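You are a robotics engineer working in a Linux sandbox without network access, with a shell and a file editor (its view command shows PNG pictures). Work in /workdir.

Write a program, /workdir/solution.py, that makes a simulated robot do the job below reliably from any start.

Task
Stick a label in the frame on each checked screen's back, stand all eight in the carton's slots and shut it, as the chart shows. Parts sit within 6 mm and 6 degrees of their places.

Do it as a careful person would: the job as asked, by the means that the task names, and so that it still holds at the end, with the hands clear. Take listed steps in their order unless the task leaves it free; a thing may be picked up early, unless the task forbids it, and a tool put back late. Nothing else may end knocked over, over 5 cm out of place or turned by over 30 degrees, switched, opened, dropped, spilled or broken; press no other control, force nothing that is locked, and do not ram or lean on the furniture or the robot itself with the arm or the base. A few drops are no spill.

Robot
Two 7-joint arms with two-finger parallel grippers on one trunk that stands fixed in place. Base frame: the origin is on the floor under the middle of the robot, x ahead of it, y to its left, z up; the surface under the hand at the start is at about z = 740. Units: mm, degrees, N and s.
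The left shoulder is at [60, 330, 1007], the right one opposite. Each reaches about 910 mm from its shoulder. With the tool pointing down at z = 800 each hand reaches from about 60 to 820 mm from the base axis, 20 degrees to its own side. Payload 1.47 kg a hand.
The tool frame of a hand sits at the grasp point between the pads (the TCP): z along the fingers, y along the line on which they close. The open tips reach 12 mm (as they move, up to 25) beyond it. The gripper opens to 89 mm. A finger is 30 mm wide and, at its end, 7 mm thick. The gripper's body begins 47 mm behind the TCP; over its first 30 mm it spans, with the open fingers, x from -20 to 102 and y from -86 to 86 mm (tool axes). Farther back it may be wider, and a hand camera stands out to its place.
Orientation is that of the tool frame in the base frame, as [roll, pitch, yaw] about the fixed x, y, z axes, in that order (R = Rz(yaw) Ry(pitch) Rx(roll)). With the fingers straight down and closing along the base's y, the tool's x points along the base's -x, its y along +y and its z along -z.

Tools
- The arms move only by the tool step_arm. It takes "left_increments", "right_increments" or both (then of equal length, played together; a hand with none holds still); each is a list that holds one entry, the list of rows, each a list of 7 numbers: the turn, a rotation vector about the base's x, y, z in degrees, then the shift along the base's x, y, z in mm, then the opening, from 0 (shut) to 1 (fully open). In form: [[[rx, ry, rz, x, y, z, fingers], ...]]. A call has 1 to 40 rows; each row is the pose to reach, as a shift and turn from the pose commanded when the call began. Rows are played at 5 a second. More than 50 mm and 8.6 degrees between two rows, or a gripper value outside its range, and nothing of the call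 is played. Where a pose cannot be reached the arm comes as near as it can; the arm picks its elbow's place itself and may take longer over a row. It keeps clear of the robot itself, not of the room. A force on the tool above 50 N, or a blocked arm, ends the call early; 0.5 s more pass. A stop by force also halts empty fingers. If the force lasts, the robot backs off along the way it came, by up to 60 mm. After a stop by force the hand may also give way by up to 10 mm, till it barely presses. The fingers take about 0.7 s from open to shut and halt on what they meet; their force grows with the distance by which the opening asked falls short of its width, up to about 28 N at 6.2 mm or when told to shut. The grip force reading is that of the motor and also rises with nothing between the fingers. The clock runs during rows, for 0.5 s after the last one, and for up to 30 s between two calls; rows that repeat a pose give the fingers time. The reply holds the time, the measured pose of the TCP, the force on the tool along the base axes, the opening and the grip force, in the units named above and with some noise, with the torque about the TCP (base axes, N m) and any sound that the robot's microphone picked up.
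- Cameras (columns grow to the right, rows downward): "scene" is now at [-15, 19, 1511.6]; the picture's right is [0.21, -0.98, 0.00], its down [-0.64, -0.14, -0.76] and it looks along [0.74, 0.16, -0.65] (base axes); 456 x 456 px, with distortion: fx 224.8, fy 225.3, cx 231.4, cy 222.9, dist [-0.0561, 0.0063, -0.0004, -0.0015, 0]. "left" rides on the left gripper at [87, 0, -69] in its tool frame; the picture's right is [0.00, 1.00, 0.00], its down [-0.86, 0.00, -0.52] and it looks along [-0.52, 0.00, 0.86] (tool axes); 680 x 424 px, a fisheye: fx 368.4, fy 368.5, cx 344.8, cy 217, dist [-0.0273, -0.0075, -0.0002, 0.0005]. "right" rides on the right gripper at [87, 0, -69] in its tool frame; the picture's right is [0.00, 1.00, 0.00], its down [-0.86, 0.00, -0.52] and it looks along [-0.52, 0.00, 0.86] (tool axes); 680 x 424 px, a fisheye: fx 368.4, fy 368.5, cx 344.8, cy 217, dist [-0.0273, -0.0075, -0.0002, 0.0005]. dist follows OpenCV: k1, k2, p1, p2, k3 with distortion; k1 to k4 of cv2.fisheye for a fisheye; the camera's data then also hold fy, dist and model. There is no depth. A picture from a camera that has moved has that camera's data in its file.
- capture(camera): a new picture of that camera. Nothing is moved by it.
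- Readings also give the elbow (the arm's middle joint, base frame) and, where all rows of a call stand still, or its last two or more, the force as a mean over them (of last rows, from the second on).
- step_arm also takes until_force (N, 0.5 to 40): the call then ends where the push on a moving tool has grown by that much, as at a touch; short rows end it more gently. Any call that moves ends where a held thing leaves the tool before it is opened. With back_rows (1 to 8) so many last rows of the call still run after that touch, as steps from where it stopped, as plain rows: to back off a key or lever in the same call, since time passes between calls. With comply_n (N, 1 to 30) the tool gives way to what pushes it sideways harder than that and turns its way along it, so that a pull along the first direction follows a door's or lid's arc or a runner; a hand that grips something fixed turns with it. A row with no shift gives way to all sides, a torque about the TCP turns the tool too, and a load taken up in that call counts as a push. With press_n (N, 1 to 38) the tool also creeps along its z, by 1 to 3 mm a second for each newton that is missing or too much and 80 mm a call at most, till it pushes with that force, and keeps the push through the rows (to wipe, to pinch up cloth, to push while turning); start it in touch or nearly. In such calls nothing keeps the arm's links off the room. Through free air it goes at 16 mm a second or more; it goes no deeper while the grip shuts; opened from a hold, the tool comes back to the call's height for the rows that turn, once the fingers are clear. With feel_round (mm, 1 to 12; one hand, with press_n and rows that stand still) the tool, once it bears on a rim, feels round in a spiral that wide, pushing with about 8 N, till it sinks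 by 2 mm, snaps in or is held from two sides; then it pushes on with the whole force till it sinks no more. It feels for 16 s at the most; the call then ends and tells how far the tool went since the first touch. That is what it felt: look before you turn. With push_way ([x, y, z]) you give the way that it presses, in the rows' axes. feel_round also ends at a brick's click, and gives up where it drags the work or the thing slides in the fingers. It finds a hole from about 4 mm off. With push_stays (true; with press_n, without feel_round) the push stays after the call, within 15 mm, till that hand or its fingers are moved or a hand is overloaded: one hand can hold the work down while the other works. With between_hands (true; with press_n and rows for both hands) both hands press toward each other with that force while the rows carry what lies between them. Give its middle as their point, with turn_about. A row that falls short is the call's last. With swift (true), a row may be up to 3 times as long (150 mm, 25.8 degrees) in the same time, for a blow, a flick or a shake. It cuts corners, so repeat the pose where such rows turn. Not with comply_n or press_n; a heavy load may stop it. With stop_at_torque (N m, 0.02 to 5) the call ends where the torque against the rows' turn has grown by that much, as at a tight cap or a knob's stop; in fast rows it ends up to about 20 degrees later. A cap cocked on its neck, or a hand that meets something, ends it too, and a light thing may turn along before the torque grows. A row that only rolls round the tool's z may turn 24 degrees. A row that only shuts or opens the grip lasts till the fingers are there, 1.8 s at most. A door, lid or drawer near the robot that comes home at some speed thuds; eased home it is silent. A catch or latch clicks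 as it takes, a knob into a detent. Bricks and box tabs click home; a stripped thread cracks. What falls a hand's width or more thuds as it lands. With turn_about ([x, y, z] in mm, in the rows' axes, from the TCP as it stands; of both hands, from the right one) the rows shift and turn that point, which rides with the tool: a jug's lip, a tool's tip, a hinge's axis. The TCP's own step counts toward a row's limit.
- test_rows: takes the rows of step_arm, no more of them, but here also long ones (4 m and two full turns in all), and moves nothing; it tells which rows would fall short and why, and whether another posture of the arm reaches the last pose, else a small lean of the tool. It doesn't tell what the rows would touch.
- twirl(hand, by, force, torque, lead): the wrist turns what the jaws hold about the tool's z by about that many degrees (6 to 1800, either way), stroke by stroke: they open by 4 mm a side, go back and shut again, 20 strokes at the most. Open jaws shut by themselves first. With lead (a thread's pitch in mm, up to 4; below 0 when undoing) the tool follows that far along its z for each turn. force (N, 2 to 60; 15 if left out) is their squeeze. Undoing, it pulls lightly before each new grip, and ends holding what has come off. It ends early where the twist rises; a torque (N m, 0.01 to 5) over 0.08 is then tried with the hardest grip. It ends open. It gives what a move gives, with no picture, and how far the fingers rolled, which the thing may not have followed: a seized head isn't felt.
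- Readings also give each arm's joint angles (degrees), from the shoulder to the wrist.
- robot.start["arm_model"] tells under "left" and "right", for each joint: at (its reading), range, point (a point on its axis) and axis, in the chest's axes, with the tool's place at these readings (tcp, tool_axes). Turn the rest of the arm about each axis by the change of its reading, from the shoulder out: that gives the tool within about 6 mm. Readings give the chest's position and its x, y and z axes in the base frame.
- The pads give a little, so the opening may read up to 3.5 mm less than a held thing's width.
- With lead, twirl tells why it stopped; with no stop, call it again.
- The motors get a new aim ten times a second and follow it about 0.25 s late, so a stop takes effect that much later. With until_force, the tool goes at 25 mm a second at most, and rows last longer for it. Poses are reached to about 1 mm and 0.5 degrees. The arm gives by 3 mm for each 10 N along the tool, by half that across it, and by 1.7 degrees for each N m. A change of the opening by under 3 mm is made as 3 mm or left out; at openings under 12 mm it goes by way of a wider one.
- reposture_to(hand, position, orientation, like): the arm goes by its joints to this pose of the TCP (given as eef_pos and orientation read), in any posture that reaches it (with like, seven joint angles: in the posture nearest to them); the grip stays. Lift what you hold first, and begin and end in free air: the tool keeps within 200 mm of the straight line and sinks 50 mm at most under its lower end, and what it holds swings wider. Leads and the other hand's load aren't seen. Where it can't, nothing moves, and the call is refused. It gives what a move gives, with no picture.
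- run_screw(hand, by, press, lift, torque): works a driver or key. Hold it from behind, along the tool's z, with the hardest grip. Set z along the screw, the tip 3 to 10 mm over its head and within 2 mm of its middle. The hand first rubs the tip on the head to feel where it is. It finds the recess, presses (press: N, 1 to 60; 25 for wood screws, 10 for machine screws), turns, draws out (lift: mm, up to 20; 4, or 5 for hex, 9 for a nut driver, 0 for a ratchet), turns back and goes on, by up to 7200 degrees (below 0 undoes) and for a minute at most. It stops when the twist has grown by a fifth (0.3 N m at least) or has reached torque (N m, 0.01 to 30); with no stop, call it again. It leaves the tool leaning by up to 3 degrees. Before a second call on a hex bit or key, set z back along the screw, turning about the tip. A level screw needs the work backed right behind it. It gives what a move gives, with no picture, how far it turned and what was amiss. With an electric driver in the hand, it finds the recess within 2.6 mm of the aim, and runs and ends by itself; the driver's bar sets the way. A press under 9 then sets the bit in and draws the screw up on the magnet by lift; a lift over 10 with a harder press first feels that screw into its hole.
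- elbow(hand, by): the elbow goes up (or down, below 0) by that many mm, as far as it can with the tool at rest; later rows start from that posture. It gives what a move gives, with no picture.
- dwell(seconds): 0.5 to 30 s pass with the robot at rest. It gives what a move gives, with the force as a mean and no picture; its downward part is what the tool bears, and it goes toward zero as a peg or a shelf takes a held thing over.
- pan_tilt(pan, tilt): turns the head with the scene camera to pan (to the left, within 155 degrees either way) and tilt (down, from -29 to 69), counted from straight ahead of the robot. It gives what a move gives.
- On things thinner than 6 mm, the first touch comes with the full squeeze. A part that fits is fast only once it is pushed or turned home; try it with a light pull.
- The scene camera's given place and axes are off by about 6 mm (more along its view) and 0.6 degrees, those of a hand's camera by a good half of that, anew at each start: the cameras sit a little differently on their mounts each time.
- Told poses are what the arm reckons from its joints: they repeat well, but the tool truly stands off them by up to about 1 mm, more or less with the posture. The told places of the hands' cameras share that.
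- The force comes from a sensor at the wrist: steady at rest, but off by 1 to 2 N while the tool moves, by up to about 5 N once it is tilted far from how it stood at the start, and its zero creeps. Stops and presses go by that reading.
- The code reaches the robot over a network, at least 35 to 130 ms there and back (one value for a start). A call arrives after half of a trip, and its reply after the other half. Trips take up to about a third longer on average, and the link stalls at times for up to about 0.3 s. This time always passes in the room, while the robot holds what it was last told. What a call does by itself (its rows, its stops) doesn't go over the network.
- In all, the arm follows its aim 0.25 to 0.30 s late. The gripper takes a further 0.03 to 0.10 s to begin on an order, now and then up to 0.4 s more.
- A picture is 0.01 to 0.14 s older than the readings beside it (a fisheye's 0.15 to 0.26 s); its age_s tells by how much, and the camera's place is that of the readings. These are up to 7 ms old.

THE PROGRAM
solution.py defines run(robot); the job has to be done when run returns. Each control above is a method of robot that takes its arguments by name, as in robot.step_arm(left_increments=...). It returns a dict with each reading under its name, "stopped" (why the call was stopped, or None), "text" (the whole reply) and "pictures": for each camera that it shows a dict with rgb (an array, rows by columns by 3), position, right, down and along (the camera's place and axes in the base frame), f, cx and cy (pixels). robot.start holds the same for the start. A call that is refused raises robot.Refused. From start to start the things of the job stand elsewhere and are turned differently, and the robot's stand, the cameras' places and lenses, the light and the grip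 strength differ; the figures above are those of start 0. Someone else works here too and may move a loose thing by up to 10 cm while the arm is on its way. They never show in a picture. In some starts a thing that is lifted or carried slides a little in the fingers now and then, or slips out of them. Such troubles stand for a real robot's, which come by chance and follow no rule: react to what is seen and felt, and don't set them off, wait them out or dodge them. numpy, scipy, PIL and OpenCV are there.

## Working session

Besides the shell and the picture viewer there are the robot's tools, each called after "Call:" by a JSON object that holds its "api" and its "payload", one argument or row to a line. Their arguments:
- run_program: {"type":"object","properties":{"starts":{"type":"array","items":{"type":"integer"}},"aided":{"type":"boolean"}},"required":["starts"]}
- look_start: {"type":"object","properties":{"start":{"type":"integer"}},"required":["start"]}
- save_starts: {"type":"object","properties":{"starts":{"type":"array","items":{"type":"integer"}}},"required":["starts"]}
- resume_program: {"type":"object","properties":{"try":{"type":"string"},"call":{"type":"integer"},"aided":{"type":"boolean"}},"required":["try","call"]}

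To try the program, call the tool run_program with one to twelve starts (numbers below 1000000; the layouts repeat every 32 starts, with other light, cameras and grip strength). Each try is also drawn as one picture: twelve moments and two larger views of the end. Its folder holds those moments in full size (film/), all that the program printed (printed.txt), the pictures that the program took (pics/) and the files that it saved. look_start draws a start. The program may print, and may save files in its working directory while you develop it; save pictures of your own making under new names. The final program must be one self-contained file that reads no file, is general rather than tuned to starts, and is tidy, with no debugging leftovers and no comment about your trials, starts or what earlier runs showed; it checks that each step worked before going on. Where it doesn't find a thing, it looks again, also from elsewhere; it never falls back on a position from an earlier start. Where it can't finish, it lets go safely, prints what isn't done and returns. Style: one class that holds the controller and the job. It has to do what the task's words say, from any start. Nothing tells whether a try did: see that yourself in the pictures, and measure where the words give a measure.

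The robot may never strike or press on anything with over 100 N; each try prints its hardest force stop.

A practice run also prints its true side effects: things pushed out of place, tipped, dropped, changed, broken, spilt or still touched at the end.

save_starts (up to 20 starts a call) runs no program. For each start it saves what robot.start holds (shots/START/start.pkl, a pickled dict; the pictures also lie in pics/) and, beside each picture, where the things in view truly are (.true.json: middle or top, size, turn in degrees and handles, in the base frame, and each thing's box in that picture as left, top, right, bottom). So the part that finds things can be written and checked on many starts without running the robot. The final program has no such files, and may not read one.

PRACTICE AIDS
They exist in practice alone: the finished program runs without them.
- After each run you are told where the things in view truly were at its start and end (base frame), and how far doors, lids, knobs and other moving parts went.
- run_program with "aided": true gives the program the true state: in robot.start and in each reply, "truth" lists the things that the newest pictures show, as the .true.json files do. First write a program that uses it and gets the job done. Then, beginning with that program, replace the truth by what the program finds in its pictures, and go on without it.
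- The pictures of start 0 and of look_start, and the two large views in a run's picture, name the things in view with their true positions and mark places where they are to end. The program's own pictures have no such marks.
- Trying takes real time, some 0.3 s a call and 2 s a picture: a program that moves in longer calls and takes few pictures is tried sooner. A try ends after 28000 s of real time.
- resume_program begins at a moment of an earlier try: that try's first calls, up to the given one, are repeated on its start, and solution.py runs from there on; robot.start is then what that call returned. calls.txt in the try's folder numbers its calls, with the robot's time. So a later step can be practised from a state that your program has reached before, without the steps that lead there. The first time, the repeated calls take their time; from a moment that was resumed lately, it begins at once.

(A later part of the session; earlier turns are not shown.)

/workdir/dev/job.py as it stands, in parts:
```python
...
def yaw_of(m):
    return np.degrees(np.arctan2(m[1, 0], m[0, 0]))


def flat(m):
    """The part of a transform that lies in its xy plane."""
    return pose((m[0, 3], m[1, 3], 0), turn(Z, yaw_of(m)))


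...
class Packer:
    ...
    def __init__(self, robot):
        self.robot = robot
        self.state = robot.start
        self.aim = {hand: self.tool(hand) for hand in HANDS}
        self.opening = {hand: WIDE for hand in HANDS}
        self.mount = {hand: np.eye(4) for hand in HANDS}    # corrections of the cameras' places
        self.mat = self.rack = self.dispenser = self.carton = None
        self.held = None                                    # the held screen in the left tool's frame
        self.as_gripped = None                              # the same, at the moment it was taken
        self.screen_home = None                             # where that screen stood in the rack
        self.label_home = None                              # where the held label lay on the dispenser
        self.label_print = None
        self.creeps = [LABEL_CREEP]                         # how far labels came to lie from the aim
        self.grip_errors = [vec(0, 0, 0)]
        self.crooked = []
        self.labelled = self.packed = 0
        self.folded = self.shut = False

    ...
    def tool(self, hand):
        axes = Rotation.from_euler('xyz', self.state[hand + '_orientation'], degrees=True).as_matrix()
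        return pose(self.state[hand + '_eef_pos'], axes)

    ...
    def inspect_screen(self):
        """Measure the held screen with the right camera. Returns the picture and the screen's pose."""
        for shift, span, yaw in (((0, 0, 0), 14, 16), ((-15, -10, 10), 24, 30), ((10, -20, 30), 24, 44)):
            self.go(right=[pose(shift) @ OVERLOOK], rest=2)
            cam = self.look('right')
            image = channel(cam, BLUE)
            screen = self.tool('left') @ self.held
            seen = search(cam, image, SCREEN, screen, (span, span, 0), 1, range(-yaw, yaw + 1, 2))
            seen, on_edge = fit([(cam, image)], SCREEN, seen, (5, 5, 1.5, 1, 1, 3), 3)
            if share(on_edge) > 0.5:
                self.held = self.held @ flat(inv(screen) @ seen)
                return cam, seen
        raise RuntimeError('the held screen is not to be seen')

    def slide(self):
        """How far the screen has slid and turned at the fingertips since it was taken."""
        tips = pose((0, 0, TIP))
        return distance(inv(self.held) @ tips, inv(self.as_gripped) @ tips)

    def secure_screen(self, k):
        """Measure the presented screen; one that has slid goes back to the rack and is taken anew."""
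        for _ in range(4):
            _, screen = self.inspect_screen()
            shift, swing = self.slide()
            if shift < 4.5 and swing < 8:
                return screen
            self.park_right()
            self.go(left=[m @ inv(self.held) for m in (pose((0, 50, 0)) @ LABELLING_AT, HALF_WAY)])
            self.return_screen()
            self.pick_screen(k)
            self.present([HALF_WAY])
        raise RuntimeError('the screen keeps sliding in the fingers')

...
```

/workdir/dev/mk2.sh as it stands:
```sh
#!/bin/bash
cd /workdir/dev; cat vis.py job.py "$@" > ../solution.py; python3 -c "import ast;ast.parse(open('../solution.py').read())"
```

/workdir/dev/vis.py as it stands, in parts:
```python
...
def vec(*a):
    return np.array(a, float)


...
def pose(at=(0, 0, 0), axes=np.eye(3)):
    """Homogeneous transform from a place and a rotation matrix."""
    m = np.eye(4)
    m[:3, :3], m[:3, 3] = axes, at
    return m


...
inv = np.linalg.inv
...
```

```bash
cd /workdir/runs; for d in 067_start0 067_start5 069_start12 069_start13 069_start8 069_start9; do echo == $d; grep -E "slide|LABEL [0-9]|TRUE" $d/log.txt | cut -c1-140 | head -24; done
```

```text
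== 067_start0
  slide 1.8 0.2 [1.3 -1 -0.2]
  slide 2.1 0.4 [1.3 -1.3 -0.4]
LABEL 0 lean 0 held [1.3 -1.3 -0.4] inhand [-0.5 1.8 0.5] 0.93 -> label [1.2 -2.2 0] 0.93
TRUE screen [-1.3, 0.9, -0.9] 0 label [1.0 -2.2 0] t0
  slide 2.0 0.2 [1.1 -1.4 -0.2]
  slide 1.8 0.2 [1.4 -0.9 -0.2]
LABEL 1 lean 0 held [1.4 -0.9 -0.2] inhand [-0.5 0.2 1.5] 0.93 -> label [-1.5 -0.3 0] 0.93
TRUE screen [-1.7, 1.1, -0.5] 0 label [-1.1 -0.2 0] t0
  slide 1.9 0.3 [1 -1.3 -0.3]
  slide 1.7 0.3 [1 -1.1 -0.3]
LABEL 2 lean 0 held [1 -1.1 -0.3] inhand [-0.6 1.2 1.5] 0.93 -> label [1.5 -0.8 0] 0.93
TRUE screen [-1.3, 0.9, -1.0] 0 label [2.0 -0.2 0] t0
  slide 2.9 0.3 [2.3 -1.5 -0.3]
  slide 2.6 0.2 [2.2 -1.2 -0.2]
LABEL 3 lean 0 held [2.2 -1.2 -0.2] inhand [-0.2 -0.5 -2.5] 0.92 -> label [0.5 0.3 -1.5] 0.92
TRUE screen [-1.0, 0.9, -0.7] 0 label [0.0 0.8 -1] t0
  slide 2.3 0.2 [1.8 -1.1 -0.2]
  slide 1.9 0.2 [1.2 -1.3 -0.2]
LABEL 4 lean 0 held [1.2 -1.3 -0.2] inhand [-0.8 1 1] 0.92 -> label [-0.8 -0.3 -0.5] 0.93
TRUE screen [-1.0, 0.5, -1.3] 0 label [-1.0 0.9 0] t1
  slide 2.0 0.2 [1.2 -1.4 -0.2]
  slide 2.0 0.2 [1.2 -1.3 -0.2]
LABEL 5 lean 0 held [1.2 -1.3 -0.2] inhand [-0.8 1.2 1.5] 0.93 -> label [0.5 -0.7 0.5] 0.93
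TRUE screen [-1.8, 0.7, -0.4] 0 label [1.0 -0.2 0] t0
== 067_start5
  slide 0.2 0.1 [0.2 0.2 -0.1]
  slide 0.4 0.1 [0.1 0.4 -0.1]
LABEL 0 lean 0 held [0.1 0.4 -0.1] inhand [0.6 1 -2.5] 0.94 -> label [-0.6 -1.5 -0.5] 0.95
TRUE screen [-0.1, -0.0, -1.4] 0 label [0.0 -1.2 0] t0
  slide 0.5 0.1 [0.2 0.5 -0.1]
  slide 0.9 0.1 [0.4 0.9 -0.1]
LABEL 1 lean 0 held [0.4 0.9 -0.1] inhand [0.3 -0.5 -2.5] 0.94 -> label [-1.2 -0.7 -0.5] 0.94
TRUE screen [-0.4, -0.7, -1.8] 0 label [0.0 -0.2 0] t0
  slide 0.5 0.1 [-0.3 0.6 -0.1]
  slide 0.6 0.1 [-0.3 0.6 -0.1]
LABEL 2 lean 0 held [-0.3 0.6 -0.1] inhand [0 0.5 -1.5] 0.94 -> label [-0.5 0.3 -2.5] 0.94
TRUE screen [-0.2, -0.0, -1.8] 0 label [0.0 0.8 -2] t0
  slide 0.7 0.0 [0.1 0.7 0]
  slide 0.5 0.0 [0.2 0.4 0]
LABEL 3 lean 0 held [0.2 0.4 0] inhand [-0.3 1.2 1.5] 0.94 -> label [-0.5 0.5 0.5] 0.94
TRUE screen [0.3, 0.4, -1.9] 0 label [-1.0 0.8 0] t0
  slide 0.4 0.0 [-0.1 0.4 0]
  slide 0.7 0.0 [-0.1 0.7 0]
LABEL 4 lean 0 held [-0.1 0.7 0] inhand [0 0.2 2] 0.94 -> label [-1 0.6 -0.5] 0.95
TRUE screen [0.0, -0.1, -1.8] -0 label [-1.0 0.8 1] t0
  slide 0.8 0.0 [-0.4 0.8 0]
  slide 0.8 0.1 [-0.4 0.8 -0.1]
LABEL 5 lean 0 held [-0.4 0.8 -0.1] inhand [-0.3 0.2 0.5] 0.94 -> label [-0.7 0.2 -0.5] 0.94
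TRUE screen [0.3, 0.5, -1.0] 0 label [-1.0 -0.2 0] t0
== 069_start12
  slide 1.8 0.2 [-0.2 1.9 -0.2]
  slide 1.8 0.0 [0 1.9 0]
LABEL 0 lean 0 held [0 1.9 0] inhand [0 -3.2 0.5] 0.94 -> label [-1.3 1.8 0] 0.95
TRUE screen [0.3, -0.4, -1.9] 0 label [-2.0 1.8 0] t0
  slide 1.8 0.2 [-0.3 1.9 -0.2]
  slide 1.4 0.3 [-0.3 1.6 -0.3]
LABEL 1 lean 0 held [-0.3 1.6 -0.3] inhand [7.3 -8.8 -28.5] 0.62 -> label [3.7 -10.3 -16] 0.94
TRUE screen [-0.3, -0.7, -1.5] 0 label [4.0 -10.2 -15] t1
  slide 1.9 0.1 [-0.2 2 -0.1]
  slide 1.9 0.1 [-0.1 2 -0.1]
LABEL 2 lean 0 held [-0.1 2 -0.1] inhand [0.7 -0.3 -1.5] 0.93 -> label [0 0.5 -0.5] 0.93
TRUE screen [-0.6, -0.7, -2.1] 0 label [1.0 0.8 -1] t0
  slide 4.6 0.1 [-4.2 2.1 -0.1]
  slide 1.7 0.2 [-0.3 1.8 -0.2]
  slide 2.0 0.2 [-0.4 2.1 -0.2]
LABEL 3 lean 0 held [-0.4 2.1 -0.2] inhand [-0.3 -0.2 -3.5] 0.92 -> label [-0.1 -1 -2.5] 0.93
TRUE screen [0.2, -0.4, -1.7] 0 label [-0.1 -1.2 -2] t0
  slide 1.6 0.2 [-0.1 1.7 -0.2]
  slide 1.9 0.2 [-0.2 2 -0.2]
LABEL 4 lean 0 held [-0.2 2 -0.2] inhand [0.8 0.5 -2.5] 0.92 -> label [0.2 -1 -1.5] 0.93
TRUE screen [0.4, -1.0, -1.9] 0 label [0.0 -1.2 -1] t0
  slide 0.3 3.8 [1.6 -2.3 3.8]
  slide 3.0 1.7 [-3.6 2.2 -1.7]
  slide 2.9 1.7 [-3.5 2.2 -1.7]
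== 069_start13
  slide 1.3 0.1 [0.3 1.2 0.1]
  slide 1.4 0.1 [0.7 1.1 0.1]
LABEL 0 lean 30 held [0.7 1.1 0.1] inhand [-2 -0.2 -0.5] 0.94 -> label [0.3 0.2 0] 0.95
TRUE screen [0.1, -0.2, -2.0] -0 label [0.1 -0.2 0] t0
  slide 3.6 0.6 [-3.8 -0.4 -0.6]
  slide 4.0 0.6 [-4.2 -0.3 -0.6]
LABEL 1 lean 25 held [-4.2 -0.3 -0.6] inhand [0 -0.2 -1] 0.94 -> label [-0.3 -0.2 -0.5] 0.95
TRUE screen [-0.3, -0.0, -1.8] 1 label [-0.1 -0.3 -1] t0
  slide 6.1 6.4 [-0.9 -8.9 6.4]
  slide 1.2 0.1 [0.6 1.1 -0.1]
  slide 1.5 0.0 [0.8 1.2 0]
  slide 1.3 0.0 [0.6 1.1 0]
LABEL 2 lean 15 held [0.6 1.1 0] inhand [-0.2 -1 -0.5] 0.95 -> label [0.7 0.3 0.5] 0.95
TRUE screen [0.3, -0.5, -1.9] -0 label [1.0 0.8 0] t0
  slide 1.2 0.1 [0.5 1.1 0.1]
  slide 1.4 0.1 [0.4 1.3 0.1]
LABEL 3 lean 10 held [0.4 1.3 0.1] inhand [0.5 -0.2 1.5] 0.94 -> label [0 0.2 1.5] 0.95
TRUE screen [-0.3, -0.0, -1.9] -0 label [1.0 -0.2 2] t0
  slide 1.1 4.1 [2.9 -2.7 4.1]
  slide 0.9 4.0 [2.7 -2.8 4]
LABEL 4 lean 5 held [2.7 -2.8 4] inhand [0 -0.5 -3.5] 0.94 -> label [1 -1.8 -2] 0.95
TRUE screen [-0.5, -0.7, -1.7] -0 label [1.5 -1.3 -2] t0
  slide 1.4 0.0 [1 1 0]
  slide 1.2 0.0 [0.7 1 0]
== 069_start8
  slide 4.1 0.4 [-1.9 4 -0.4]
  slide 3.5 0.4 [-2 3.3 -0.4]
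LABEL 0 lean 0 held [-2 3.3 -0.4] inhand [-0.8 -4 1] 0.94 -> label [-0.5 4.5 -0.5] 0.94
TRUE screen [0.1, -3.4, -1.2] 0 label [0.0 4.8 1] t0
  slide 3.4 0.4 [-1.7 3.3 -0.4]
  slide 3.5 0.3 [-1.7 3.3 -0.3]
LABEL 1 lean 0 held [-1.7 3.3 -0.3] inhand [0.9 -3 2.5] 0.94 -> label [0.2 2.7 0] 0.94
TRUE screen [0.9, -3.5, -1.7] 1 label [-0.1 3.8 1] t0
  slide 3.6 0.4 [-1.4 3.7 -0.4]
  slide 3.3 0.5 [-1.6 3.3 -0.5]
LABEL 2 lean 0 held [-1.6 3.3 -0.5] inhand [0.3 -0.8 -0.5] 0.94 -> label [-1.2 -1.7 -1] 0.95
TRUE screen [-0.1, -2.6, -1.5] 0 label [-1.0 -2.2 -1] t0
  slide 3.5 0.4 [-2 3.3 -0.4]
  slide 3.5 0.4 [-1.9 3.3 -0.4]
LABEL 3 lean 0 held [-1.9 3.3 -0.4] inhand [-1.1 -2.4 -1.5] 0.94 -> label [-0.3 -0.5 -3.5] 0.95
TRUE screen [0.4, -3.0, -1.9] 1 label [-0.1 -0.2 -4] t0
  slide 3.4 0.3 [-1.8 3.2 -0.3]
  slide 3.6 0.4 [-1.7 3.5 -0.4]
LABEL 4 lean 0 held [-1.7 3.5 -0.4] inhand [-0.7 -1 0] 0.94 -> label [0.3 0.8 0.5] 0.94
TRUE screen [-0.1, -3.3, -1.9] 1 label [0.9 0.8 0] t0
  slide 3.3 0.4 [-1.7 3.2 -0.4]
  slide 3.5 0.3 [-1.8 3.3 -0.3]
LABEL 5 lean 0 held [-1.8 3.3 -0.3] inhand [0.1 -1.2 3] 0.93 -> label [-0.6 1.5 0.5] 0.93
TRUE screen [0.8, -3.3, -1.3] 0 label [-1.1 1.8 0] t0
== 069_start9
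  slide 3.2 0.3 [-1 3.2 -0.3]
  slide 3.2 0.2 [-1 3.2 -0.2]
LABEL 0 lean 0 held [-1 3.2 -0.2] inhand [-1.2 -4.3 1.5] 0.93 -> label [0.8 3.3 0.5] 0.94
TRUE screen [-0.2, -2.8, -1.2] -0 label [0.0 3.8 1] t0
  slide 3.1 0.4 [-0.7 3.4 -0.4]
  slide 2.7 0.4 [-0.7 2.9 -0.4]
LABEL 1 lean 0 held [-0.7 2.9 -0.4] inhand [0.1 -2.3 -1.5] 0.94 -> label [0 1.5 -1] 0.94
TRUE screen [-0.5, -2.7, -1.5] 1 label [-1.0 1.8 -1] t0
  slide 3.2 0.3 [-0.7 3.4 -0.3]
  slide 3.0 0.4 [-0.7 3.2 -0.4]
LABEL 2 lean 0 held [-0.7 3.2 -0.4] inhand [-0.8 -1.7 -2.5] 0.93 -> label [0 -0.2 -1.5] 0.94
TRUE screen [-0.3, -2.5, -2.0] 0 label [0.0 -0.2 -1] t0
  slide 2.9 0.4 [-0.9 3.1 -0.4]
  slide 3.1 0.4 [-0.9 3.2 -0.4]
LABEL 3 lean 0 held [-0.9 3.2 -0.4] inhand [0.5 -0.2 0] 0.93 -> label [-0.5 0.3 -1] 0.93
TRUE screen [-0.8, -3.4, -1.9] 1 label [-0.1 0.8 -1] t0
  slide 3.4 0.4 [-1 3.5 -0.4]
  slide 3.3 0.4 [-1 3.5 -0.4]
LABEL 4 lean 0 held [-1 3.5 -0.4] inhand [-0.5 -2 1] 0.91 -> label [0 0.5 -1] 0.92
TRUE screen [-0.2, -3.3, -2.0] 0 label [0.0 0.8 0] t0
  slide 3.2 0.6 [-0.6 3.6 -0.6]
  slide 3.6 0.6 [-0.6 4 -0.6]
LABEL 5 lean 0 held [-0.6 4 -0.6] inhand [-0.3 -1.2 -2.5] 0.89 -> label [-0.2 0.3 -2] 0.90
TRUE screen [0.0, -3.0, -1.8] 0 label [-1.0 0.8 -2] t0
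```

```bash
cd /workdir/runs; for d in 067_start0 067_start5 069_start12 069_start13 069_start8 069_start9; do echo == $d; grep -E "fit [0-9]+ SCREEN " $d/log.txt | awk '{printf "%s ", $6}'; echo; grep -E "^X" $d/log.txt | cut -c1-170 | head -4; done
```

```text
== 067_start0
931.3 931.1 931.4 931.2 931.3 931.4 932.1 932 932.4 931.8 931.6 931.8 931.5 931.6 931.6 931.6 
X d7.3 T F2.8 z2.9 w24.5 | n F0.1 z2.4 w23.6 | T F4.2 z-1.5 w31.7 |
X d7.3 T F2.4 z3.9 w24.5 | n F0.1 z2.7 w24.5 | T F4.4 z-1.4 w32.4 |
X d7.4 T F2.4 z2.8 w24.5 | n F0.2 z2.2 w24.5 | T F4.4 z-1.3 w32.4 |
X d7.0 T F2.3 z3.9 w23.9 | n F-0.1 z2.9 w23.9 | T F3.9 z-1.2 w32.0 |
== 067_start5
931.2 931.5 931.2 931.2 930.8 931.1 931 931.2 930.8 930.9 931.2 931.5 931.1 931.4 931 931.1 931.2 
X d6.2 T F3.1 z3.5 w24.4 | n F-0.0 z2.6 w23.5 | T F4.0 z-0.5 w31.7 |
X d6.5 T F2.4 z4.0 w24.0 | T F2.3 z3.9 w24.4 | n F0.1 z3.4 w24.4 | T F4.0 z-1.1 w32.3 |
X d6.8 T F2.8 z3.8 w24.4 | n F0.3 z2.1 w24.4 | T F3.9 z-1.0 w32.3 |
X d7.1 T F3.2 z4.0 w24.4 | n F0.0 z2.2 w24.4 | T F4.2 z-0.9 w32.3 |
== 069_start12
929.6 929.6 928.8 929.6 930.7 930.9 930.1 929.6 929.8 930.1 930 929.8 929.3 930.2 929.5 929.8 929.7 929.6 
X d6.8 T F3.6 z3.6 w24.9 | n F0.6 z2.0 w23.6 | T F4.0 z-0.0 w31.5 |
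X d-0.5 n F0.9 z6.9 w23.9 | T F4.2 z0.3 w31.9 |
X d6.1 T F3.0 z3.4 w24.3 | n F0.1 z2.6 w23.6 | T F4.4 z0.0 w31.5 |
X d7.1 T F3.5 z4.4 w24.3 | n F0.7 z2.6 w23.6 | T F4.2 z0.3 w31.5 |
== 069_start13
930.5 930.4 930.6 930.3 929.7 930.4 930.5 930 930.5 930 929.8 930 929.7 929.9 930.7 930.7 930.5 930.6 
X d8.8 T F3.6 z3.4 w24.4 | n F0.1 z3.2 w23.6 | T F4.3 z-0.9 w31.6 |
X d6.8 n F0.3 z1.9 w24.0 | T F4.0 z-0.5 w32.0 |
X d7.0 T F3.5 z1.6 w24.8 | n F0.1 z2.1 w23.6 | T F3.9 z-0.6 w31.6 |
X d6.3 T F3.1 z1.2 w24.4 | n F0.2 z2.8 w24.4 | T F3.9 z-0.8 w32.4 |
== 069_start8
930.6 930.3 930.1 931 929.8 929.5 929.6 929.9 930.8 931.1 930.5 930.6 930.3 930.2 930.8 930.2 
X d7.6 T F3.6 z4.4 w24.4 | n F-0.3 z2.4 w24.4 | T F3.9 z-0.1 w32.4 |
X d5.9 T F3.6 z3.8 w24.8 | n F0.9 z2.7 w23.7 | T F3.9 z0.7 w31.6 |
X d6.5 T F2.9 z4.4 w24.1 | n F0.1 z2.5 w24.1 | T F4.0 z0.0 w32.4 |
X d7.9 T F2.9 z5.3 w24.4 | n F0.7 z2.6 w24.4 | T F4.2 z0.0 w32.4 |
== 069_start9
930.1 930 930.3 930.4 929.8 929.8 930.1 929.8 930 929.8 929.7 929.8 930 929.9 929.8 929.9 
X d8.0 T F3.3 z4.6 w24.8 | n F1.0 z2.4 w23.7 | T F4.0 z0.4 w31.7 |
X d6.7 T F3.3 z4.7 w24.3 | n F0.3 z2.6 w24.3 | T F4.2 z-0.1 w32.3 |
X d7.6 T F3.6 z4.5 w24.3 | n F0.2 z3.2 w24.3 | T F4.0 z0.3 w32.3 |
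X d6.3 T F3.0 z3.6 w24.3 | n F0.3 z2.4 w23.7 | T F3.9 z0.3 w31.7 |
```

```bash
cd /workdir/dev; cp job.py job_v5.py; python3 - <<'E'
s=open('job.py').read()
def rep(a,b):
    global s
    assert s.count(a)==1,a
    s=s.replace(a,b)
rep("""        self.grip_errors = [vec(0, 0, 0)]
""","""        self.grip_errors = [vec(0, 0, 0)]                   # how far they sat from the usual grip
        self.sight_errors = [0]                             # how far off the right camera saw screens, along y
""")
rep('''        """Measure the held screen with the right camera. Returns the picture and the screen's pose."""
''','''        """Measure the held screen with the right camera. Returns the picture and the screen's pose in it.

        Screens that have not slid show how far off that camera is here, which is allowed for.
        """
''')
rep("""                self.held = self.held @ flat(inv(screen) @ seen)
                return cam, seen
""","""                error = inv(self.tool('left') @ self.as_gripped) @ seen
                if abs(error[1, 3]) < 5 and abs(yaw_of(error)) < 1.5:
                    self.sight_errors.append(error[1, 3])
                self.held = self.held @ flat(inv(screen) @ pose(-np.median(self.sight_errors) * Y) @ seen)
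                return cam, seen
""")
rep("""            _, screen = self.inspect_screen()
            shift, swing = self.slide()
            if shift < 4.5 and swing < 8:
                return screen
""","""            self.inspect_screen()
            shift, swing = self.slide()
            if shift < 4.5 and swing < 8:
                return self.tool('left') @ self.held
""")
open('job.py','w').write(s)
E
./mk2.sh dbg.py
```

```text
(no output)
```

Call:
{"api": "run_program", "payload": {
  "starts": [8,12,5,33],
  "aided": true
}}

```text
start 8: the program ran to its end; ended at 953 s after 602 calls; force stops 0; side effects: none; picture: runs/075_start8/film.png
truly, at the start (base frame, mm): checked screen middle [405.0, 280.0, 783.0], turned 0.0 degrees; stock label middle [487.0, -178.0, 815.0], turned -90.0 degrees; checked screen middle [435.0, 280.0, 783.0], turned 0.0 degrees; stock label middle [487.0, -210.0, 815.0], turned -90.0 degrees; checked screen middle [465.0, 280.0, 783.0], turned 0.0 degrees; stock label middle [487.0, -242.0, 815.0], turned -90.0 degrees; checked screen middle [495.0, 280.0, 783.0], turned 0.0 degrees; stock label middle [487.0, -274.0, 815.0], turned -90.0 degrees; checked screen middle [525.0, 280.0, 783.0], turned 0.0 degrees; stock label middle [487.0, -306.0, 815.0], turned -90.0 degrees; checked screen middle [555.0, 280.0, 783.0], turned 0.0 degrees; stock label middle [487.0, -338.0, 815.0], turned -90.0 degrees; checked screen middle [585.0, 280.0, 783.0], turned 0.0 degrees; stock label middle [487.0, -370.0, 815.0], turned -90.0 degrees; checked screen middle [615.0, 280.0, 783.0], turned 0.0 degrees; stock label middle [487.0, -402.0, 815.0], turned -90.0 degrees
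truly, at the end (base frame, mm): checked screen middle [610.0, -1.0, 781.0], turned 10.0 degrees; stock label middle [504.0, -1.0, 790.0], turned -90.0 degrees; checked screen middle [595.0, -1.0, 781.0], turned 10.0 degrees; stock label middle [518.0, -3.0, 791.0], turned -90.0 degrees; checked screen middle [580.0, -1.0, 781.0], turned 10.0 degrees; stock label middle [533.0, 0.0, 788.0], turned -91.0 degrees; checked screen middle [565.0, -2.0, 781.0], turned 10.0 degrees; stock label middle [548.0, -2.0, 789.0], turned 90.0 degrees; checked screen middle [550.0, -2.0, 781.0], turned 10.0 degrees; stock label middle [563.0, -2.0, 789.0], turned 90.0 degrees; checked screen middle [535.0, -1.0, 781.0], turned 10.0 degrees; checked screen middle [520.0, -3.0, 781.0], turned 10.0 degrees; checked screen middle [506.0, -1.0, 781.0], turned 10.0 degrees; stock label middle [609.0, 1.0, 793.0], turned 96.0 degrees; slotted screen carton left dust flap middle [555.0, 66.0, 824.0], turned to 1.0 degrees (shut 0.0, open 150.0); slotted screen carton tuck flap middle [490.0, 0.0, 815.0], turned to 4.5 degrees (shut 4.0, open 90.0)
truly, parts that move: slotted screen carton left dust flap turns from 0 (shut) to 150 (open) degrees: 1 at the start, 1 to 1 on the way, 1 at the end; slotted screen carton tuck flap turns from 4 (shut) to 90 (open) degrees: 4.5 at the start, 4.5 to 4.5 on the way, 4.5 at the end
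labels [-1.2 3 0] [0.5 -0.5 0.5] [0.2 1 0.5] [-0.3 -0.2 -0.5] [0.2 -1 -1] [-0.5 -1.5 1] [0.6 1.7 -0.5] [0 0.2 1.5] rounds 21111141
low {'MAT': 0.96, 'other': 0.78, 'RACK_ROW': 0.74, 'LABEL_ROW': 1.0, 'LABEL': 0.93, 'SCREEN_TOP': 0.63, 'match': 0.93, 'SCREEN': 0.75} t=953
All eight screens are labelled and packed, and the carton is shut.

start 12: the program ran to its end; ended at 947 s after 570 calls; force stops 0; side effects: none; picture: runs/075_start12/film.png
truly, at the start (base frame, mm): checked screen middle [355.0, 380.0, 783.0], turned 0.0 degrees; stock label middle [437.0, -78.0, 815.0], turned -90.0 degrees; checked screen middle [385.0, 380.0, 783.0], turned 0.0 degrees; stock label middle [437.0, -110.0, 815.0], turned -90.0 degrees; checked screen middle [415.0, 380.0, 783.0], turned 0.0 degrees; stock label middle [437.0, -142.0, 815.0], turned -90.0 degrees; checked screen middle [445.0, 380.0, 783.0], turned 0.0 degrees; stock label middle [437.0, -174.0, 815.0], turned -90.0 degrees; checked screen middle [475.0, 380.0, 783.0], turned 0.0 degrees; stock label middle [437.0, -206.0, 815.0], turned -90.0 degrees; checked screen middle [505.0, 380.0, 783.0], turned 0.0 degrees; stock label middle [437.0, -238.0, 815.0], turned -90.0 degrees; checked screen middle [535.0, 380.0, 783.0], turned 0.0 degrees; stock label middle [437.0, -270.0, 815.0], turned -90.0 degrees; checked screen middle [565.0, 380.0, 783.0], turned 0.0 degrees; stock label middle [437.0, -302.0, 815.0], turned -90.0 degrees
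truly, at the end (base frame, mm): checked screen middle [560.0, 99.0, 781.0], turned 1.0 degrees; stock label middle [454.0, 100.0, 791.0], turned -131.0 degrees; checked screen middle [545.0, 100.0, 781.0], turned 1.0 degrees; stock label middle [470.0, 100.0, 791.0], turned 175.0 degrees; checked screen middle [530.0, 99.0, 781.0], turned 1.0 degrees; checked screen middle [515.0, 100.0, 781.0], turned 1.0 degrees; stock label middle [498.0, 100.0, 790.0], turned -90.0 degrees; checked screen middle [500.0, 99.0, 781.0], turned 1.0 degrees; checked screen middle [485.0, 100.0, 781.0], turned 1.0 degrees; checked screen middle [471.0, 100.0, 781.0], turned -180.0 degrees; checked screen middle [456.0, 100.0, 781.0], turned 1.0 degrees; slotted screen carton left dust flap middle [505.0, 166.0, 824.0], turned to 1.0 degrees (shut 0.0, open 150.0); slotted screen carton tuck flap middle [440.0, 100.0, 815.0], turned to 4.5 degrees (shut 4.0, open 90.0); slotted screen carton lid middle [507.0, 100.0, 826.0], turned to -0.0 degrees (shut 0.0, open 175.0); slotted screen carton right dust flap middle [505.0, 34.0, 824.0], turned to 1.0 degrees (shut 0.0, open 150.0); slotted screen carton middle [506.0, 100.0, 781.0], turned -90.0 degrees
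truly, parts that move: slotted screen carton left dust flap turns from 0 (shut) to 150 (open) degrees: 1 at the start, 1 to 1 on the way, 1 at the end; slotted screen carton tuck flap turns from 4 (shut) to 90 (open) degrees: 4.5 at the start, 4.5 to 4.5 on the way, 4.5 at the end; slotted screen carton lid turns from 0 (shut) to 175 (open) degrees: -0 at the start, -0 to -0 on the way, -0 at the end; slotted screen carton right dust flap turns from 0 (shut) to 150 (open) degrees: 1 at the start, 1 to 1 on the way, 1 at the end
labels [0 0.7 -1] [-0.5 -1.5 0.5] [-0.3 -1 -2] [-0.2 -1 0] [-0.2 0 0.5] [-0.3 -0.2 -0.5] [-0.1 1.2 0.5] [0.4 1.3 0.5] rounds 11111111
low {'MAT': 0.89, 'other': 0.75, 'RACK_ROW': 0.83, 'LABEL_ROW': 0.89, 'LABEL': 0.89, 'SCREEN_TOP': 0.63, 'match': 0.91, 'SCREEN': 0.76} t=946
All eight screens are labelled and packed, and the carton is shut.

start 5: the program ran to its end; ended at 925 s after 541 calls; force stops 0; side effects: none; picture: runs/075_start5/film.png
truly, at the start (base frame, mm): checked screen middle [505.0, 430.0, 783.0], turned 0.0 degrees; stock label middle [587.0, -28.0, 815.0], turned -90.0 degrees; checked screen middle [535.0, 430.0, 783.0], turned 0.0 degrees; stock label middle [587.0, -60.0, 815.0], turned -90.0 degrees; checked screen middle [565.0, 430.0, 783.0], turned 0.0 degrees; stock label middle [587.0, -92.0, 815.0], turned -90.0 degrees; checked screen middle [595.0, 430.0, 783.0], turned 0.0 degrees; stock label middle [587.0, -124.0, 815.0], turned -90.0 degrees; checked screen middle [625.0, 430.0, 783.0], turned 0.0 degrees; stock label middle [587.0, -156.0, 815.0], turned -90.0 degrees; checked screen middle [655.0, 430.0, 783.0], turned 0.0 degrees; stock label middle [587.0, -188.0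, 815.0], turned -90.0 degrees; checked screen middle [685.0, 430.0, 783.0], turned 0.0 degrees; stock label middle [587.0, -220.0, 815.0], turned -90.0 degrees; checked screen middle [715.0, 430.0, 783.0], turned 0.0 degrees; stock label middle [587.0, -252.0, 815.0], turned -90.0 degrees
truly, at the end (base frame, mm): checked screen middle [710.0, 150.0, 781.0], turned 0.0 degrees; stock label middle [604.0, 149.0, 790.0], turned 90.0 degrees; checked screen middle [695.0, 150.0, 781.0], turned 0.0 degrees; stock label middle [618.0, 151.0, 791.0], turned -91.0 degrees; checked screen middle [680.0, 150.0, 781.0], turned 0.0 degrees; stock label middle [633.0, 149.0, 789.0], turned -90.0 degrees; checked screen middle [665.0, 150.0, 781.0], turned 0.0 degrees; stock label middle [648.0, 149.0, 790.0], turned -90.0 degrees; checked screen middle [650.0, 150.0, 781.0], turned 0.0 degrees; checked screen middle [635.0, 150.0, 781.0], turned 0.0 degrees; checked screen middle [620.0, 150.0, 781.0], turned 0.0 degrees; checked screen middle [606.0, 151.0, 781.0], turned 0.0 degrees; slotted screen carton left dust flap middle [655.0, 216.0, 824.0], turned to 1.0 degrees (shut 0.0, open 150.0); slotted screen carton lid middle [657.0, 150.0, 826.0], turned to -0.0 degrees (shut 0.0, open 175.0); slotted screen carton tuck flap middle [590.0, 150.0, 815.0], turned to 4.5 degrees (shut 4.0, open 90.0); slotted screen carton right dust flap middle [655.0, 84.0, 824.0], turned to 1.0 degrees (shut 0.0, open 150.0)
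truly, parts that move: slotted screen carton left dust flap turns from 0 (shut) to 150 (open) degrees: 142 at the start, 0.9 to 142.3 on the way, 1 at the end; slotted screen carton right dust flap turns from 0 (shut) to 150 (open) degrees: 142 at the start, 1 to 142.2 on the way, 1 at the end; slotted screen carton lid turns from 0 (shut) to 175 (open) degrees: 112 at the start, -0 to 145.1 on the way, -0 at the end; slotted screen carton tuck flap turns from 4 (shut) to 90 (open) degrees: 19.1 at the start, -7.8 to 19.1 on the way, 4.5 at the end
labels [-1.2 -1 0.5] [-0.8 -1.4 -0.5] [0.2 -0.3 -1.5] [0.5 -0.8 -1] [0.5 0.8 1.5] [1 -1 1] [-1 1 0.5] [1 0.4 -0.5] rounds 11111111
low {'MAT': 0.7, 'other': 0.9, 'RACK_ROW': 0.76, 'LABEL_ROW': 0.83, 'LABEL': 0.98, 'SCREEN_TOP': 0.63, 'match': 0.94, 'SCREEN': 0.74} t=925
All eight screens are labelled and packed, and the carton is shut.

start 33: the program ran to its end; ended at 967 s after 614 calls; force stops 0; side effects: none; picture: runs/075_start33/film.png
truly, at the start (base frame, mm): checked screen middle [355.0, 430.0, 783.0], turned 0.0 degrees; stock label middle [437.0, -28.0, 815.0], turned -90.0 degrees; checked screen middle [385.0, 430.0, 783.0], turned 0.0 degrees; stock label middle [437.0, -60.0, 815.0], turned -90.0 degrees; checked screen middle [415.0, 430.0, 783.0], turned 0.0 degrees; stock label middle [437.0, -92.0, 815.0], turned -90.0 degrees; checked screen middle [445.0, 430.0, 783.0], turned 0.0 degrees; stock label middle [437.0, -124.0, 815.0], turned -90.0 degrees; checked screen middle [475.0, 430.0, 783.0], turned 0.0 degrees; stock label middle [437.0, -156.0, 815.0], turned -90.0 degrees; checked screen middle [505.0, 430.0, 783.0], turned 0.0 degrees; stock label middle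 [437.0, -188.0, 815.0], turned -90.0 degrees; checked screen middle [535.0, 430.0, 783.0], turned 0.0 degrees; stock label middle [437.0, -220.0, 815.0], turned -90.0 degrees; checked screen middle [565.0, 430.0, 783.0], turned 0.0 degrees; stock label middle [437.0, -252.0, 815.0], turned -90.0 degrees
truly, at the end (base frame, mm): checked screen middle [560.0, 148.0, 781.0], turned 8.0 degrees; stock label middle [453.0, 151.0, 790.0], turned 89.0 degrees; checked screen middle [545.0, 149.0, 781.0], turned 8.0 degrees; stock label middle [468.0, 150.0, 790.0], turned 90.0 degrees; checked screen middle [530.0, 149.0, 781.0], turned 7.0 degrees; stock label middle [483.0, 149.0, 791.0], turned -90.0 degrees; checked screen middle [515.0, 149.0, 781.0], turned 8.0 degrees; stock label middle [498.0, 148.0, 791.0], turned -93.0 degrees; checked screen middle [500.0, 149.0, 781.0], turned 8.0 degrees; stock label middle [513.0, 148.0, 790.0], turned 164.0 degrees; checked screen middle [485.0, 150.0, 781.0], turned 8.0 degrees; checked screen middle [470.0, 150.0, 781.0], turned 8.0 degrees; checked screen middle [455.0, 151.0, 781.0], turned 7.0 degrees; slotted screen carton left dust flap middle [505.0, 216.0, 824.0], turned to 1.0 degrees (shut 0.0, open 150.0); slotted screen carton tuck flap middle [440.0, 150.0, 815.0], turned to 4.5 degrees (shut 4.0, open 90.0); slotted screen carton lid middle [507.0, 150.0, 826.0], turned to -0.0 degrees (shut 0.0, open 175.0)
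truly, parts that move: slotted screen carton left dust flap turns from 0 (shut) to 150 (open) degrees: 1 at the start, 1 to 1 on the way, 1 at the end; slotted screen carton tuck flap turns from 4 (shut) to 90 (open) degrees: 4.5 at the start, 4.5 to 4.5 on the way, 4.5 at the end; slotted screen carton lid turns from 0 (shut) to 175 (open) degrees: -0 at the start, -0 to -0 on the way, -0 at the end
!! t=425 k=4 pick_screen row 5 (left hand): the held thing left the tool; the [] w 0.0 0.4 at [[473.9, 388.7, 894.1]]
!! t=531 k=5 pick_screen row 5 (left hand): the held thing left the tool; the [] w 0.0 0.4 at [[504.4, 388.6, 895.0]]
!! t=552 k=5 stick_label/stick_label/secure_screen/inspect_screen slide [-7.5 -1.1 -1.7]
labels [0.8 1.7 -1] [0.9 -1.3 -0.5] [-0.2 0 -0.5] [0.2 0.8 0] [1 1.2 0.5] [1.2 1.1 1.5] [-0.5 0 -1] [0 0 -0.5] rounds 11111511
low {'MAT': 0.88, 'other': 0.75, 'RACK_ROW': 0.59, 'LABEL_ROW': 0.95, 'LABEL': 0.98, 'SCREEN_TOP': 0.62, 'match': 0.92, 'SCREEN': 0.8} t=967
All eight screens are labelled and packed, and the carton is shut.
```

```bash
cd /workdir/runs; for d in 075_start8 075_start33 075_start12 075_start5; do echo == $d; grep -E "^X|LABEL [0-9]|TRUE" $d/log.txt | cut -c1-200 | head -24; done
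```

```text
== 075_start8
X d6.8 T F3.2 z5.0 w24.4 | T F2.8 z1.8 w24.4 | n F-0.2 z2.7 w24.4 | T F4.1 z0.7 w32.4 |
LABEL 0 lean 0 held [-2 0 -0.2] inhand [0 -3.8 2] 0.94 -> label [-1.2 3 0] 0.94
TRUE screen [0.1, -0.1, -2.1] -0 label [-1.0 3.8 0] t0
X d6.5 T F3.9 z2.0 w24.4 | n F0.2 z3.1 w24.4 | T F4.8 z0.1 w32.4 |
LABEL 1 lean 0 held [-2 0 -0.4] inhand [0.3 -2.2 0.5] 0.94 -> label [0.5 -0.5 0.5] 0.95
TRUE screen [0.4, -0.3, -1.7] 1 label [0.9 -0.2 0] t0
X d7.2 T F3.2 z4.9 w24.4 | n F0.3 z2.1 w24.4 | T F4.2 z0.3 w32.4 |
LABEL 2 lean 0 held [-2.3 -0.1 -0.4] inhand [-0.4 -2 1.5] 0.94 -> label [0.2 1 0.5] 0.95
TRUE screen [0.9, -0.2, -1.4] 0 label [-0.1 1.8 1] t0
X d7.8 T F3.3 z4.9 w24.4 | n F-0.2 z2.5 w24.4 | T F4.4 z-0.0 w32.4 |
LABEL 3 lean 0 held [-1.8 0.1 -0.4] inhand [-1 -1.5 1.5] 0.94 -> label [-0.3 -0.2 -0.5] 0.95
TRUE screen [0.2, 0.3, -1.3] 0 label [-0.1 -0.2 0] t0
X d7.0 T F3.6 z3.2 w24.4 | n F0.7 z2.2 w23.7 | T F4.9 z-0.3 w31.6 |
LABEL 4 lean 0 held [-2 0 -0.3] inhand [-0.2 -1.7 -0.5] 0.94 -> label [0.2 -1 -1] 0.95
TRUE screen [-0.0, -0.2, -1.0] 0 label [1.0 -0.2 -1] t0
X d7.3 T F3.7 z4.1 w24.4 | n F1.0 z2.3 w24.4 | T F4.4 z0.1 w32.4 |
LABEL 5 lean 0 held [-2.1 0 -0.4] inhand [-0.5 -0.5 -0.5] 0.94 -> label [-0.5 -1.5 1] 0.94
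TRUE screen [0.2, -0.2, -1.5] 0 label [0.0 -1.2 1] t0
X d7.0 T F3.1 z4.8 w24.4 | T F2.7 z2.2 w23.7 | T F4.1 z1.8 w24.1 | T F3.4 z2.2 w24.1 | n F1.0 z2.9 w24.1 | T F3.9 z0.7 w32.0 |
LABEL 6 lean 0 held [-1.4 0 -0.3] inhand [-0.2 -1.8 3] 0.93 -> label [0.6 1.7 -0.5] 0.94
TRUE screen [0.9, 0.6, -1.4] 1 label [-0.1 1.8 0] t0
X d6.0 T F3.3 z2.8 w24.8 | n F-0.3 z2.9 w23.7 | T F4.0 z0.5 w31.6 |
LABEL 7 lean 0 held [-1.6 0.1 -0.3] inhand [0.8 -0.5 1.5] 0.93 -> label [0 0.2 1.5] 0.94
TRUE screen [0.7, -0.1, -1.9] 0 label [-0.1 0.7 1] t0
== 075_start33
X d7.8 T F2.6 z5.0 w24.4 | n F0.3 z2.3 w24.4 | T F3.9 z0.2 w32.3 |
LABEL 0 lean 0 held [-0.1 0 -0.3] inhand [-1 -5.2 -2] 0.93 -> label [0.8 1.7 -1] 0.94
TRUE screen [-1.6, 0.6, -2.0] 1 label [0.9 1.8 -1] t0
X d8.0 T F3.3 z3.6 w24.4 | n F0.3 z2.5 w23.7 | T F4.2 z-0.2 w31.6 |
LABEL 1 lean 0 held [1.4 -4.9 3.8] inhand [-1.2 -1 0] 0.93 -> label [0.9 -1.3 -0.5] 0.94
TRUE screen [-1.4, 0.7, -1.8] 0 label [1.4 -1.3 0] t1
X d7.5 T F3.4 z4.2 w24.4 | n F-0.1 z2.9 w24.4 | T F4.0 z0.2 w32.3 |
LABEL 2 lean 0 held [0.1 0.2 -0.3] inhand [-0.7 -1.8 -1] 0.93 -> label [-0.2 0 -0.5] 0.94
TRUE screen [-1.5, 0.9, -1.4] 1 label [-0.1 -0.2 0] t1
X d7.8 T F3.7 z4.6 w24.4 | n F0.4 z2.8 w24.4 | T F4.0 z0.3 w32.3 |
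LABEL 3 lean 0 held [0.3 0.1 -0.3] inhand [-1 -1 0] 0.92 -> label [0.2 0.8 0] 0.94
TRUE screen [-1.0, 0.9, -1.7] 0 label [0.0 0.8 0] t0
X d7.0 T F3.6 z4.7 w24.4 | n F0.4 z2.9 w23.7 | T F3.9 z0.6 w31.6 |
LABEL 4 lean 0 held [1 -2.6 2.1] inhand [-0.2 -1 1.5] 0.94 -> label [1 1.2 0.5] 0.94
TRUE screen [-0.9, 0.9, -1.7] -0 label [0.4 1.8 1] t0
X d7.3 T F4.0 z5.1 w24.4 | T F3.3 z4.7 w24.8 | T F4.0 z2.0 w23.9 | T F3.9 z2.1 w23.9 | T F4.2 z2.1 w24.4 | T F3.9 z0.9 w32.3 |
LABEL 5 lean 0 held [-0.1 -0.3 -0.3] inhand [-0.5 -1.5 2.5] 0.93 -> label [1.2 1.1 1.5] 0.94
TRUE screen [-0.6, 0.5, -1.5] 0 label [1.0 1.8 2] t0
X d6.8 T F2.8 z4.1 w24.4 | n F0.7 z2.4 w23.7 | T F3.8 z0.9 w31.6 |
LABEL 6 lean 0 held [-1.8 1.4 -2.1] inhand [0 -0.2 1] 0.94 -> label [-0.5 0 -1] 0.94
TRUE screen [-1.1, 0.3, -1.6] 0 label [-0.4 0.8 0] t0
X d7.3 T F3.5 z4.7 w24.4 | n F0.4 z3.1 w23.7 | T F4.0 z0.5 w31.6 |
LABEL 7 lean 0 held [0.1 -0.4 -0.3] inhand [-0.5 -0.5 2] 0.94 -> label [0 0 -0.5] 0.94
TRUE screen [-1.4, 0.9, -1.0] 0 label [0.0 -0.2 0] t0
== 075_start12
X d6.3 T F3.3 z2.6 w24.9 | n F0.1 z2.1 w23.6 | T F4.0 z-0.1 w31.5 |
LABEL 0 lean 0 held [0 0 -0.2] inhand [0.5 -3.7 -1] 0.94 -> label [0 0.7 -1] 0.95
TRUE screen [0.3, 1.7, -1.9] 0 label [-1.1 0.8 -1] t1
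X d7.6 T F2.7 z3.7 w24.3 | n F0.2 z2.2 w23.6 | T F4.1 z0.2 w31.5 |
LABEL 1 lean 0 held [0 -0.2 -0.2] inhand [-0.8 -0.5 -1] 0.93 -> label [-0.5 -1.5 0.5] 0.94
TRUE screen [-0.1, 2.1, -2.2] 0 label [0.0 -2.2 1] t0
X d5.4 T F3.9 z2.1 w24.3 | n F0.0 z2.7 w24.3 | T F4.0 z0.3 w32.5 |
LABEL 2 lean 0 held [0 -0.1 -0.1] inhand [1.4 -1.1 -1.5] 0.91 -> label [-0.3 -1 -2] 0.93
TRUE screen [0.3, 1.4, -1.2] 0 label [-1.0 -1.2 -2] t0
X d7.0 T F3.1 z2.7 w24.9 | n F0.5 z2.6 w23.6 | T F3.9 z0.7 w31.9 |
LABEL 3 lean 0 held [-0.2 -0.1 -0.1] inhand [-0.2 0 -1.5] 0.93 -> label [-0.2 -1 0] 0.94
TRUE screen [0.4, 0.8, -1.6] -0 label [-1.0 -0.1 0] t1
X d7.1 T F3.4 z3.2 w24.3 | n F0.0 z2.6 w23.6 | T F4.2 z0.0 w31.5 |
LABEL 4 lean 0 held [0 0 -0.1] inhand [-0.3 1 0] 0.93 -> label [-0.2 0 0.5] 0.94
TRUE screen [-0.4, 1.2, -2.0] 0 label [0.0 -0.2 0] t0
X d6.1 T F3.5 z2.4 w24.3 | n F0.2 z2.1 w23.6 | T F4.3 z0.1 w31.5 |
LABEL 5 lean 0 held [-0.2 -0.1 -0.1] inhand [0.7 0.2 0] 0.93 -> label [-0.3 -0.2 -0.5] 0.94
TRUE screen [-0.2, 1.5, -2.2] 0 label [0.0 -0.2 0] t0
X d6.6 T F3.4 z2.7 w24.9 | n F0.6 z2.1 w23.6 | T F4.1 z-0.1 w31.5 |
LABEL 6 lean 0 held [0.3 -5.6 3.7] inhand [0.2 -0.5 -1] 0.94 -> label [-0.1 1.2 0.5] 0.94
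TRUE screen [0.2, 1.0, -1.8] 0 label [-0.4 1.8 0] t0
X d7.6 T F3.4 z4.2 w24.3 | n F0.3 z2.4 w23.6 | T F4.3 z-0.1 w31.5 |
LABEL 7 lean 0 held [0 0.1 -0.1] inhand [-0.8 1.2 1] 0.93 -> label [0.4 1.3 0.5] 0.94
TRUE screen [-0.1, 0.7, -2.1] 0 label [1.0 1.8 0] t0
== 075_start5
X d6.4 T F3.3 z5.5 w24.4 | n F0.6 z3.2 w24.4 | T F4.0 z0.9 w32.3 |
LABEL 0 lean 0 held [-0.3 0 -0.1] inhand [0.4 1.3 2] 0.94 -> label [-1.2 -1 0.5] 0.94
TRUE screen [0.5, 0.5, -1.3] 0 label [-2.1 -1.2 0] t0
X d6.8 T F3.4 z4.2 w24.4 | n F0.2 z2.6 w24.4 | T F4.1 z0.0 w32.3 |
LABEL 1 lean 0 held [0 -0.3 -0.1] inhand [0 1 0] 0.94 -> label [-0.8 -1.4 -0.5] 0.94
TRUE screen [-0.4, 0.8, -1.9] 0 label [-0.1 -1.2 0] t0
X d6.5 T F3.7 z4.4 w24.4 | n F0.3 z2.4 w24.4 | T F4.0 z0.5 w32.3 |
LABEL 2 lean 0 held [-0.2 0.6 -0.2] inhand [0.3 -0.2 1] 0.94 -> label [0.2 -0.3 -1.5] 0.94
TRUE screen [0.1, 0.5, -1.9] 0 label [0.0 -0.2 0] t0
X d6.0 T F3.1 z3.5 w24.4 | n F0.2 z2.7 w23.5 | T F3.9 z-0.4 w31.7 |
LABEL 3 lean 0 held [-0.3 0 -0.1] inhand [0.8 -0.3 1] 0.94 -> label [0.5 -0.8 -1] 0.94
TRUE screen [-0.3, 0.7, -1.8] 0 label [1.0 -1.2 0] t0
X d6.8 T F3.6 z4.4 w24.4 | n F0.1 z2.9 w24.4 | T F4.0 z0.4 w32.3 |
LABEL 4 lean 0 held [-0.1 0.4 0] inhand [0 -0.8 0] 0.94 -> label [0.5 0.8 1.5] 0.94
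TRUE screen [-0.6, 0.0, -1.2] 0 label [0.9 0.8 1] t0
X d7.0 T F3.3 z4.6 w24.4 | n F0.9 z2.2 w24.4 | T F4.4 z0.2 w32.3 |
LABEL 5 lean 0 held [0 0.1 -0.1] inhand [-0.2 0.5 1] 0.94 -> label [1 -1 1] 0.94
TRUE screen [-0.2, 0.2, -1.8] 0 label [2.0 -0.2 1] t0
X d5.8 T F3.3 z4.8 w24.4 | n F0.0 z2.9 w24.4 | T F4.3 z0.2 w32.3 |
LABEL 6 lean 0 held [-0.2 0.2 0] inhand [1 -0.2 1.5] 0.94 -> label [-1 1 0.5] 0.94
TRUE screen [-0.1, 0.3, -1.5] 0 label [-1.1 1.8 1] t0
X d6.3 T F3.4 z4.0 w24.4 | n F0.7 z2.2 w23.5 | T F3.8 z0.7 w31.7 |
LABEL 7 lean 0 held [0 -0.2 -0.1] inhand [0.5 -0.5 0.5] 0.94 -> label [1 0.4 -0.5] 0.94
TRUE screen [-0.5, 0.3, -2.2] -0 label [1.0 0.8 0] t0
```

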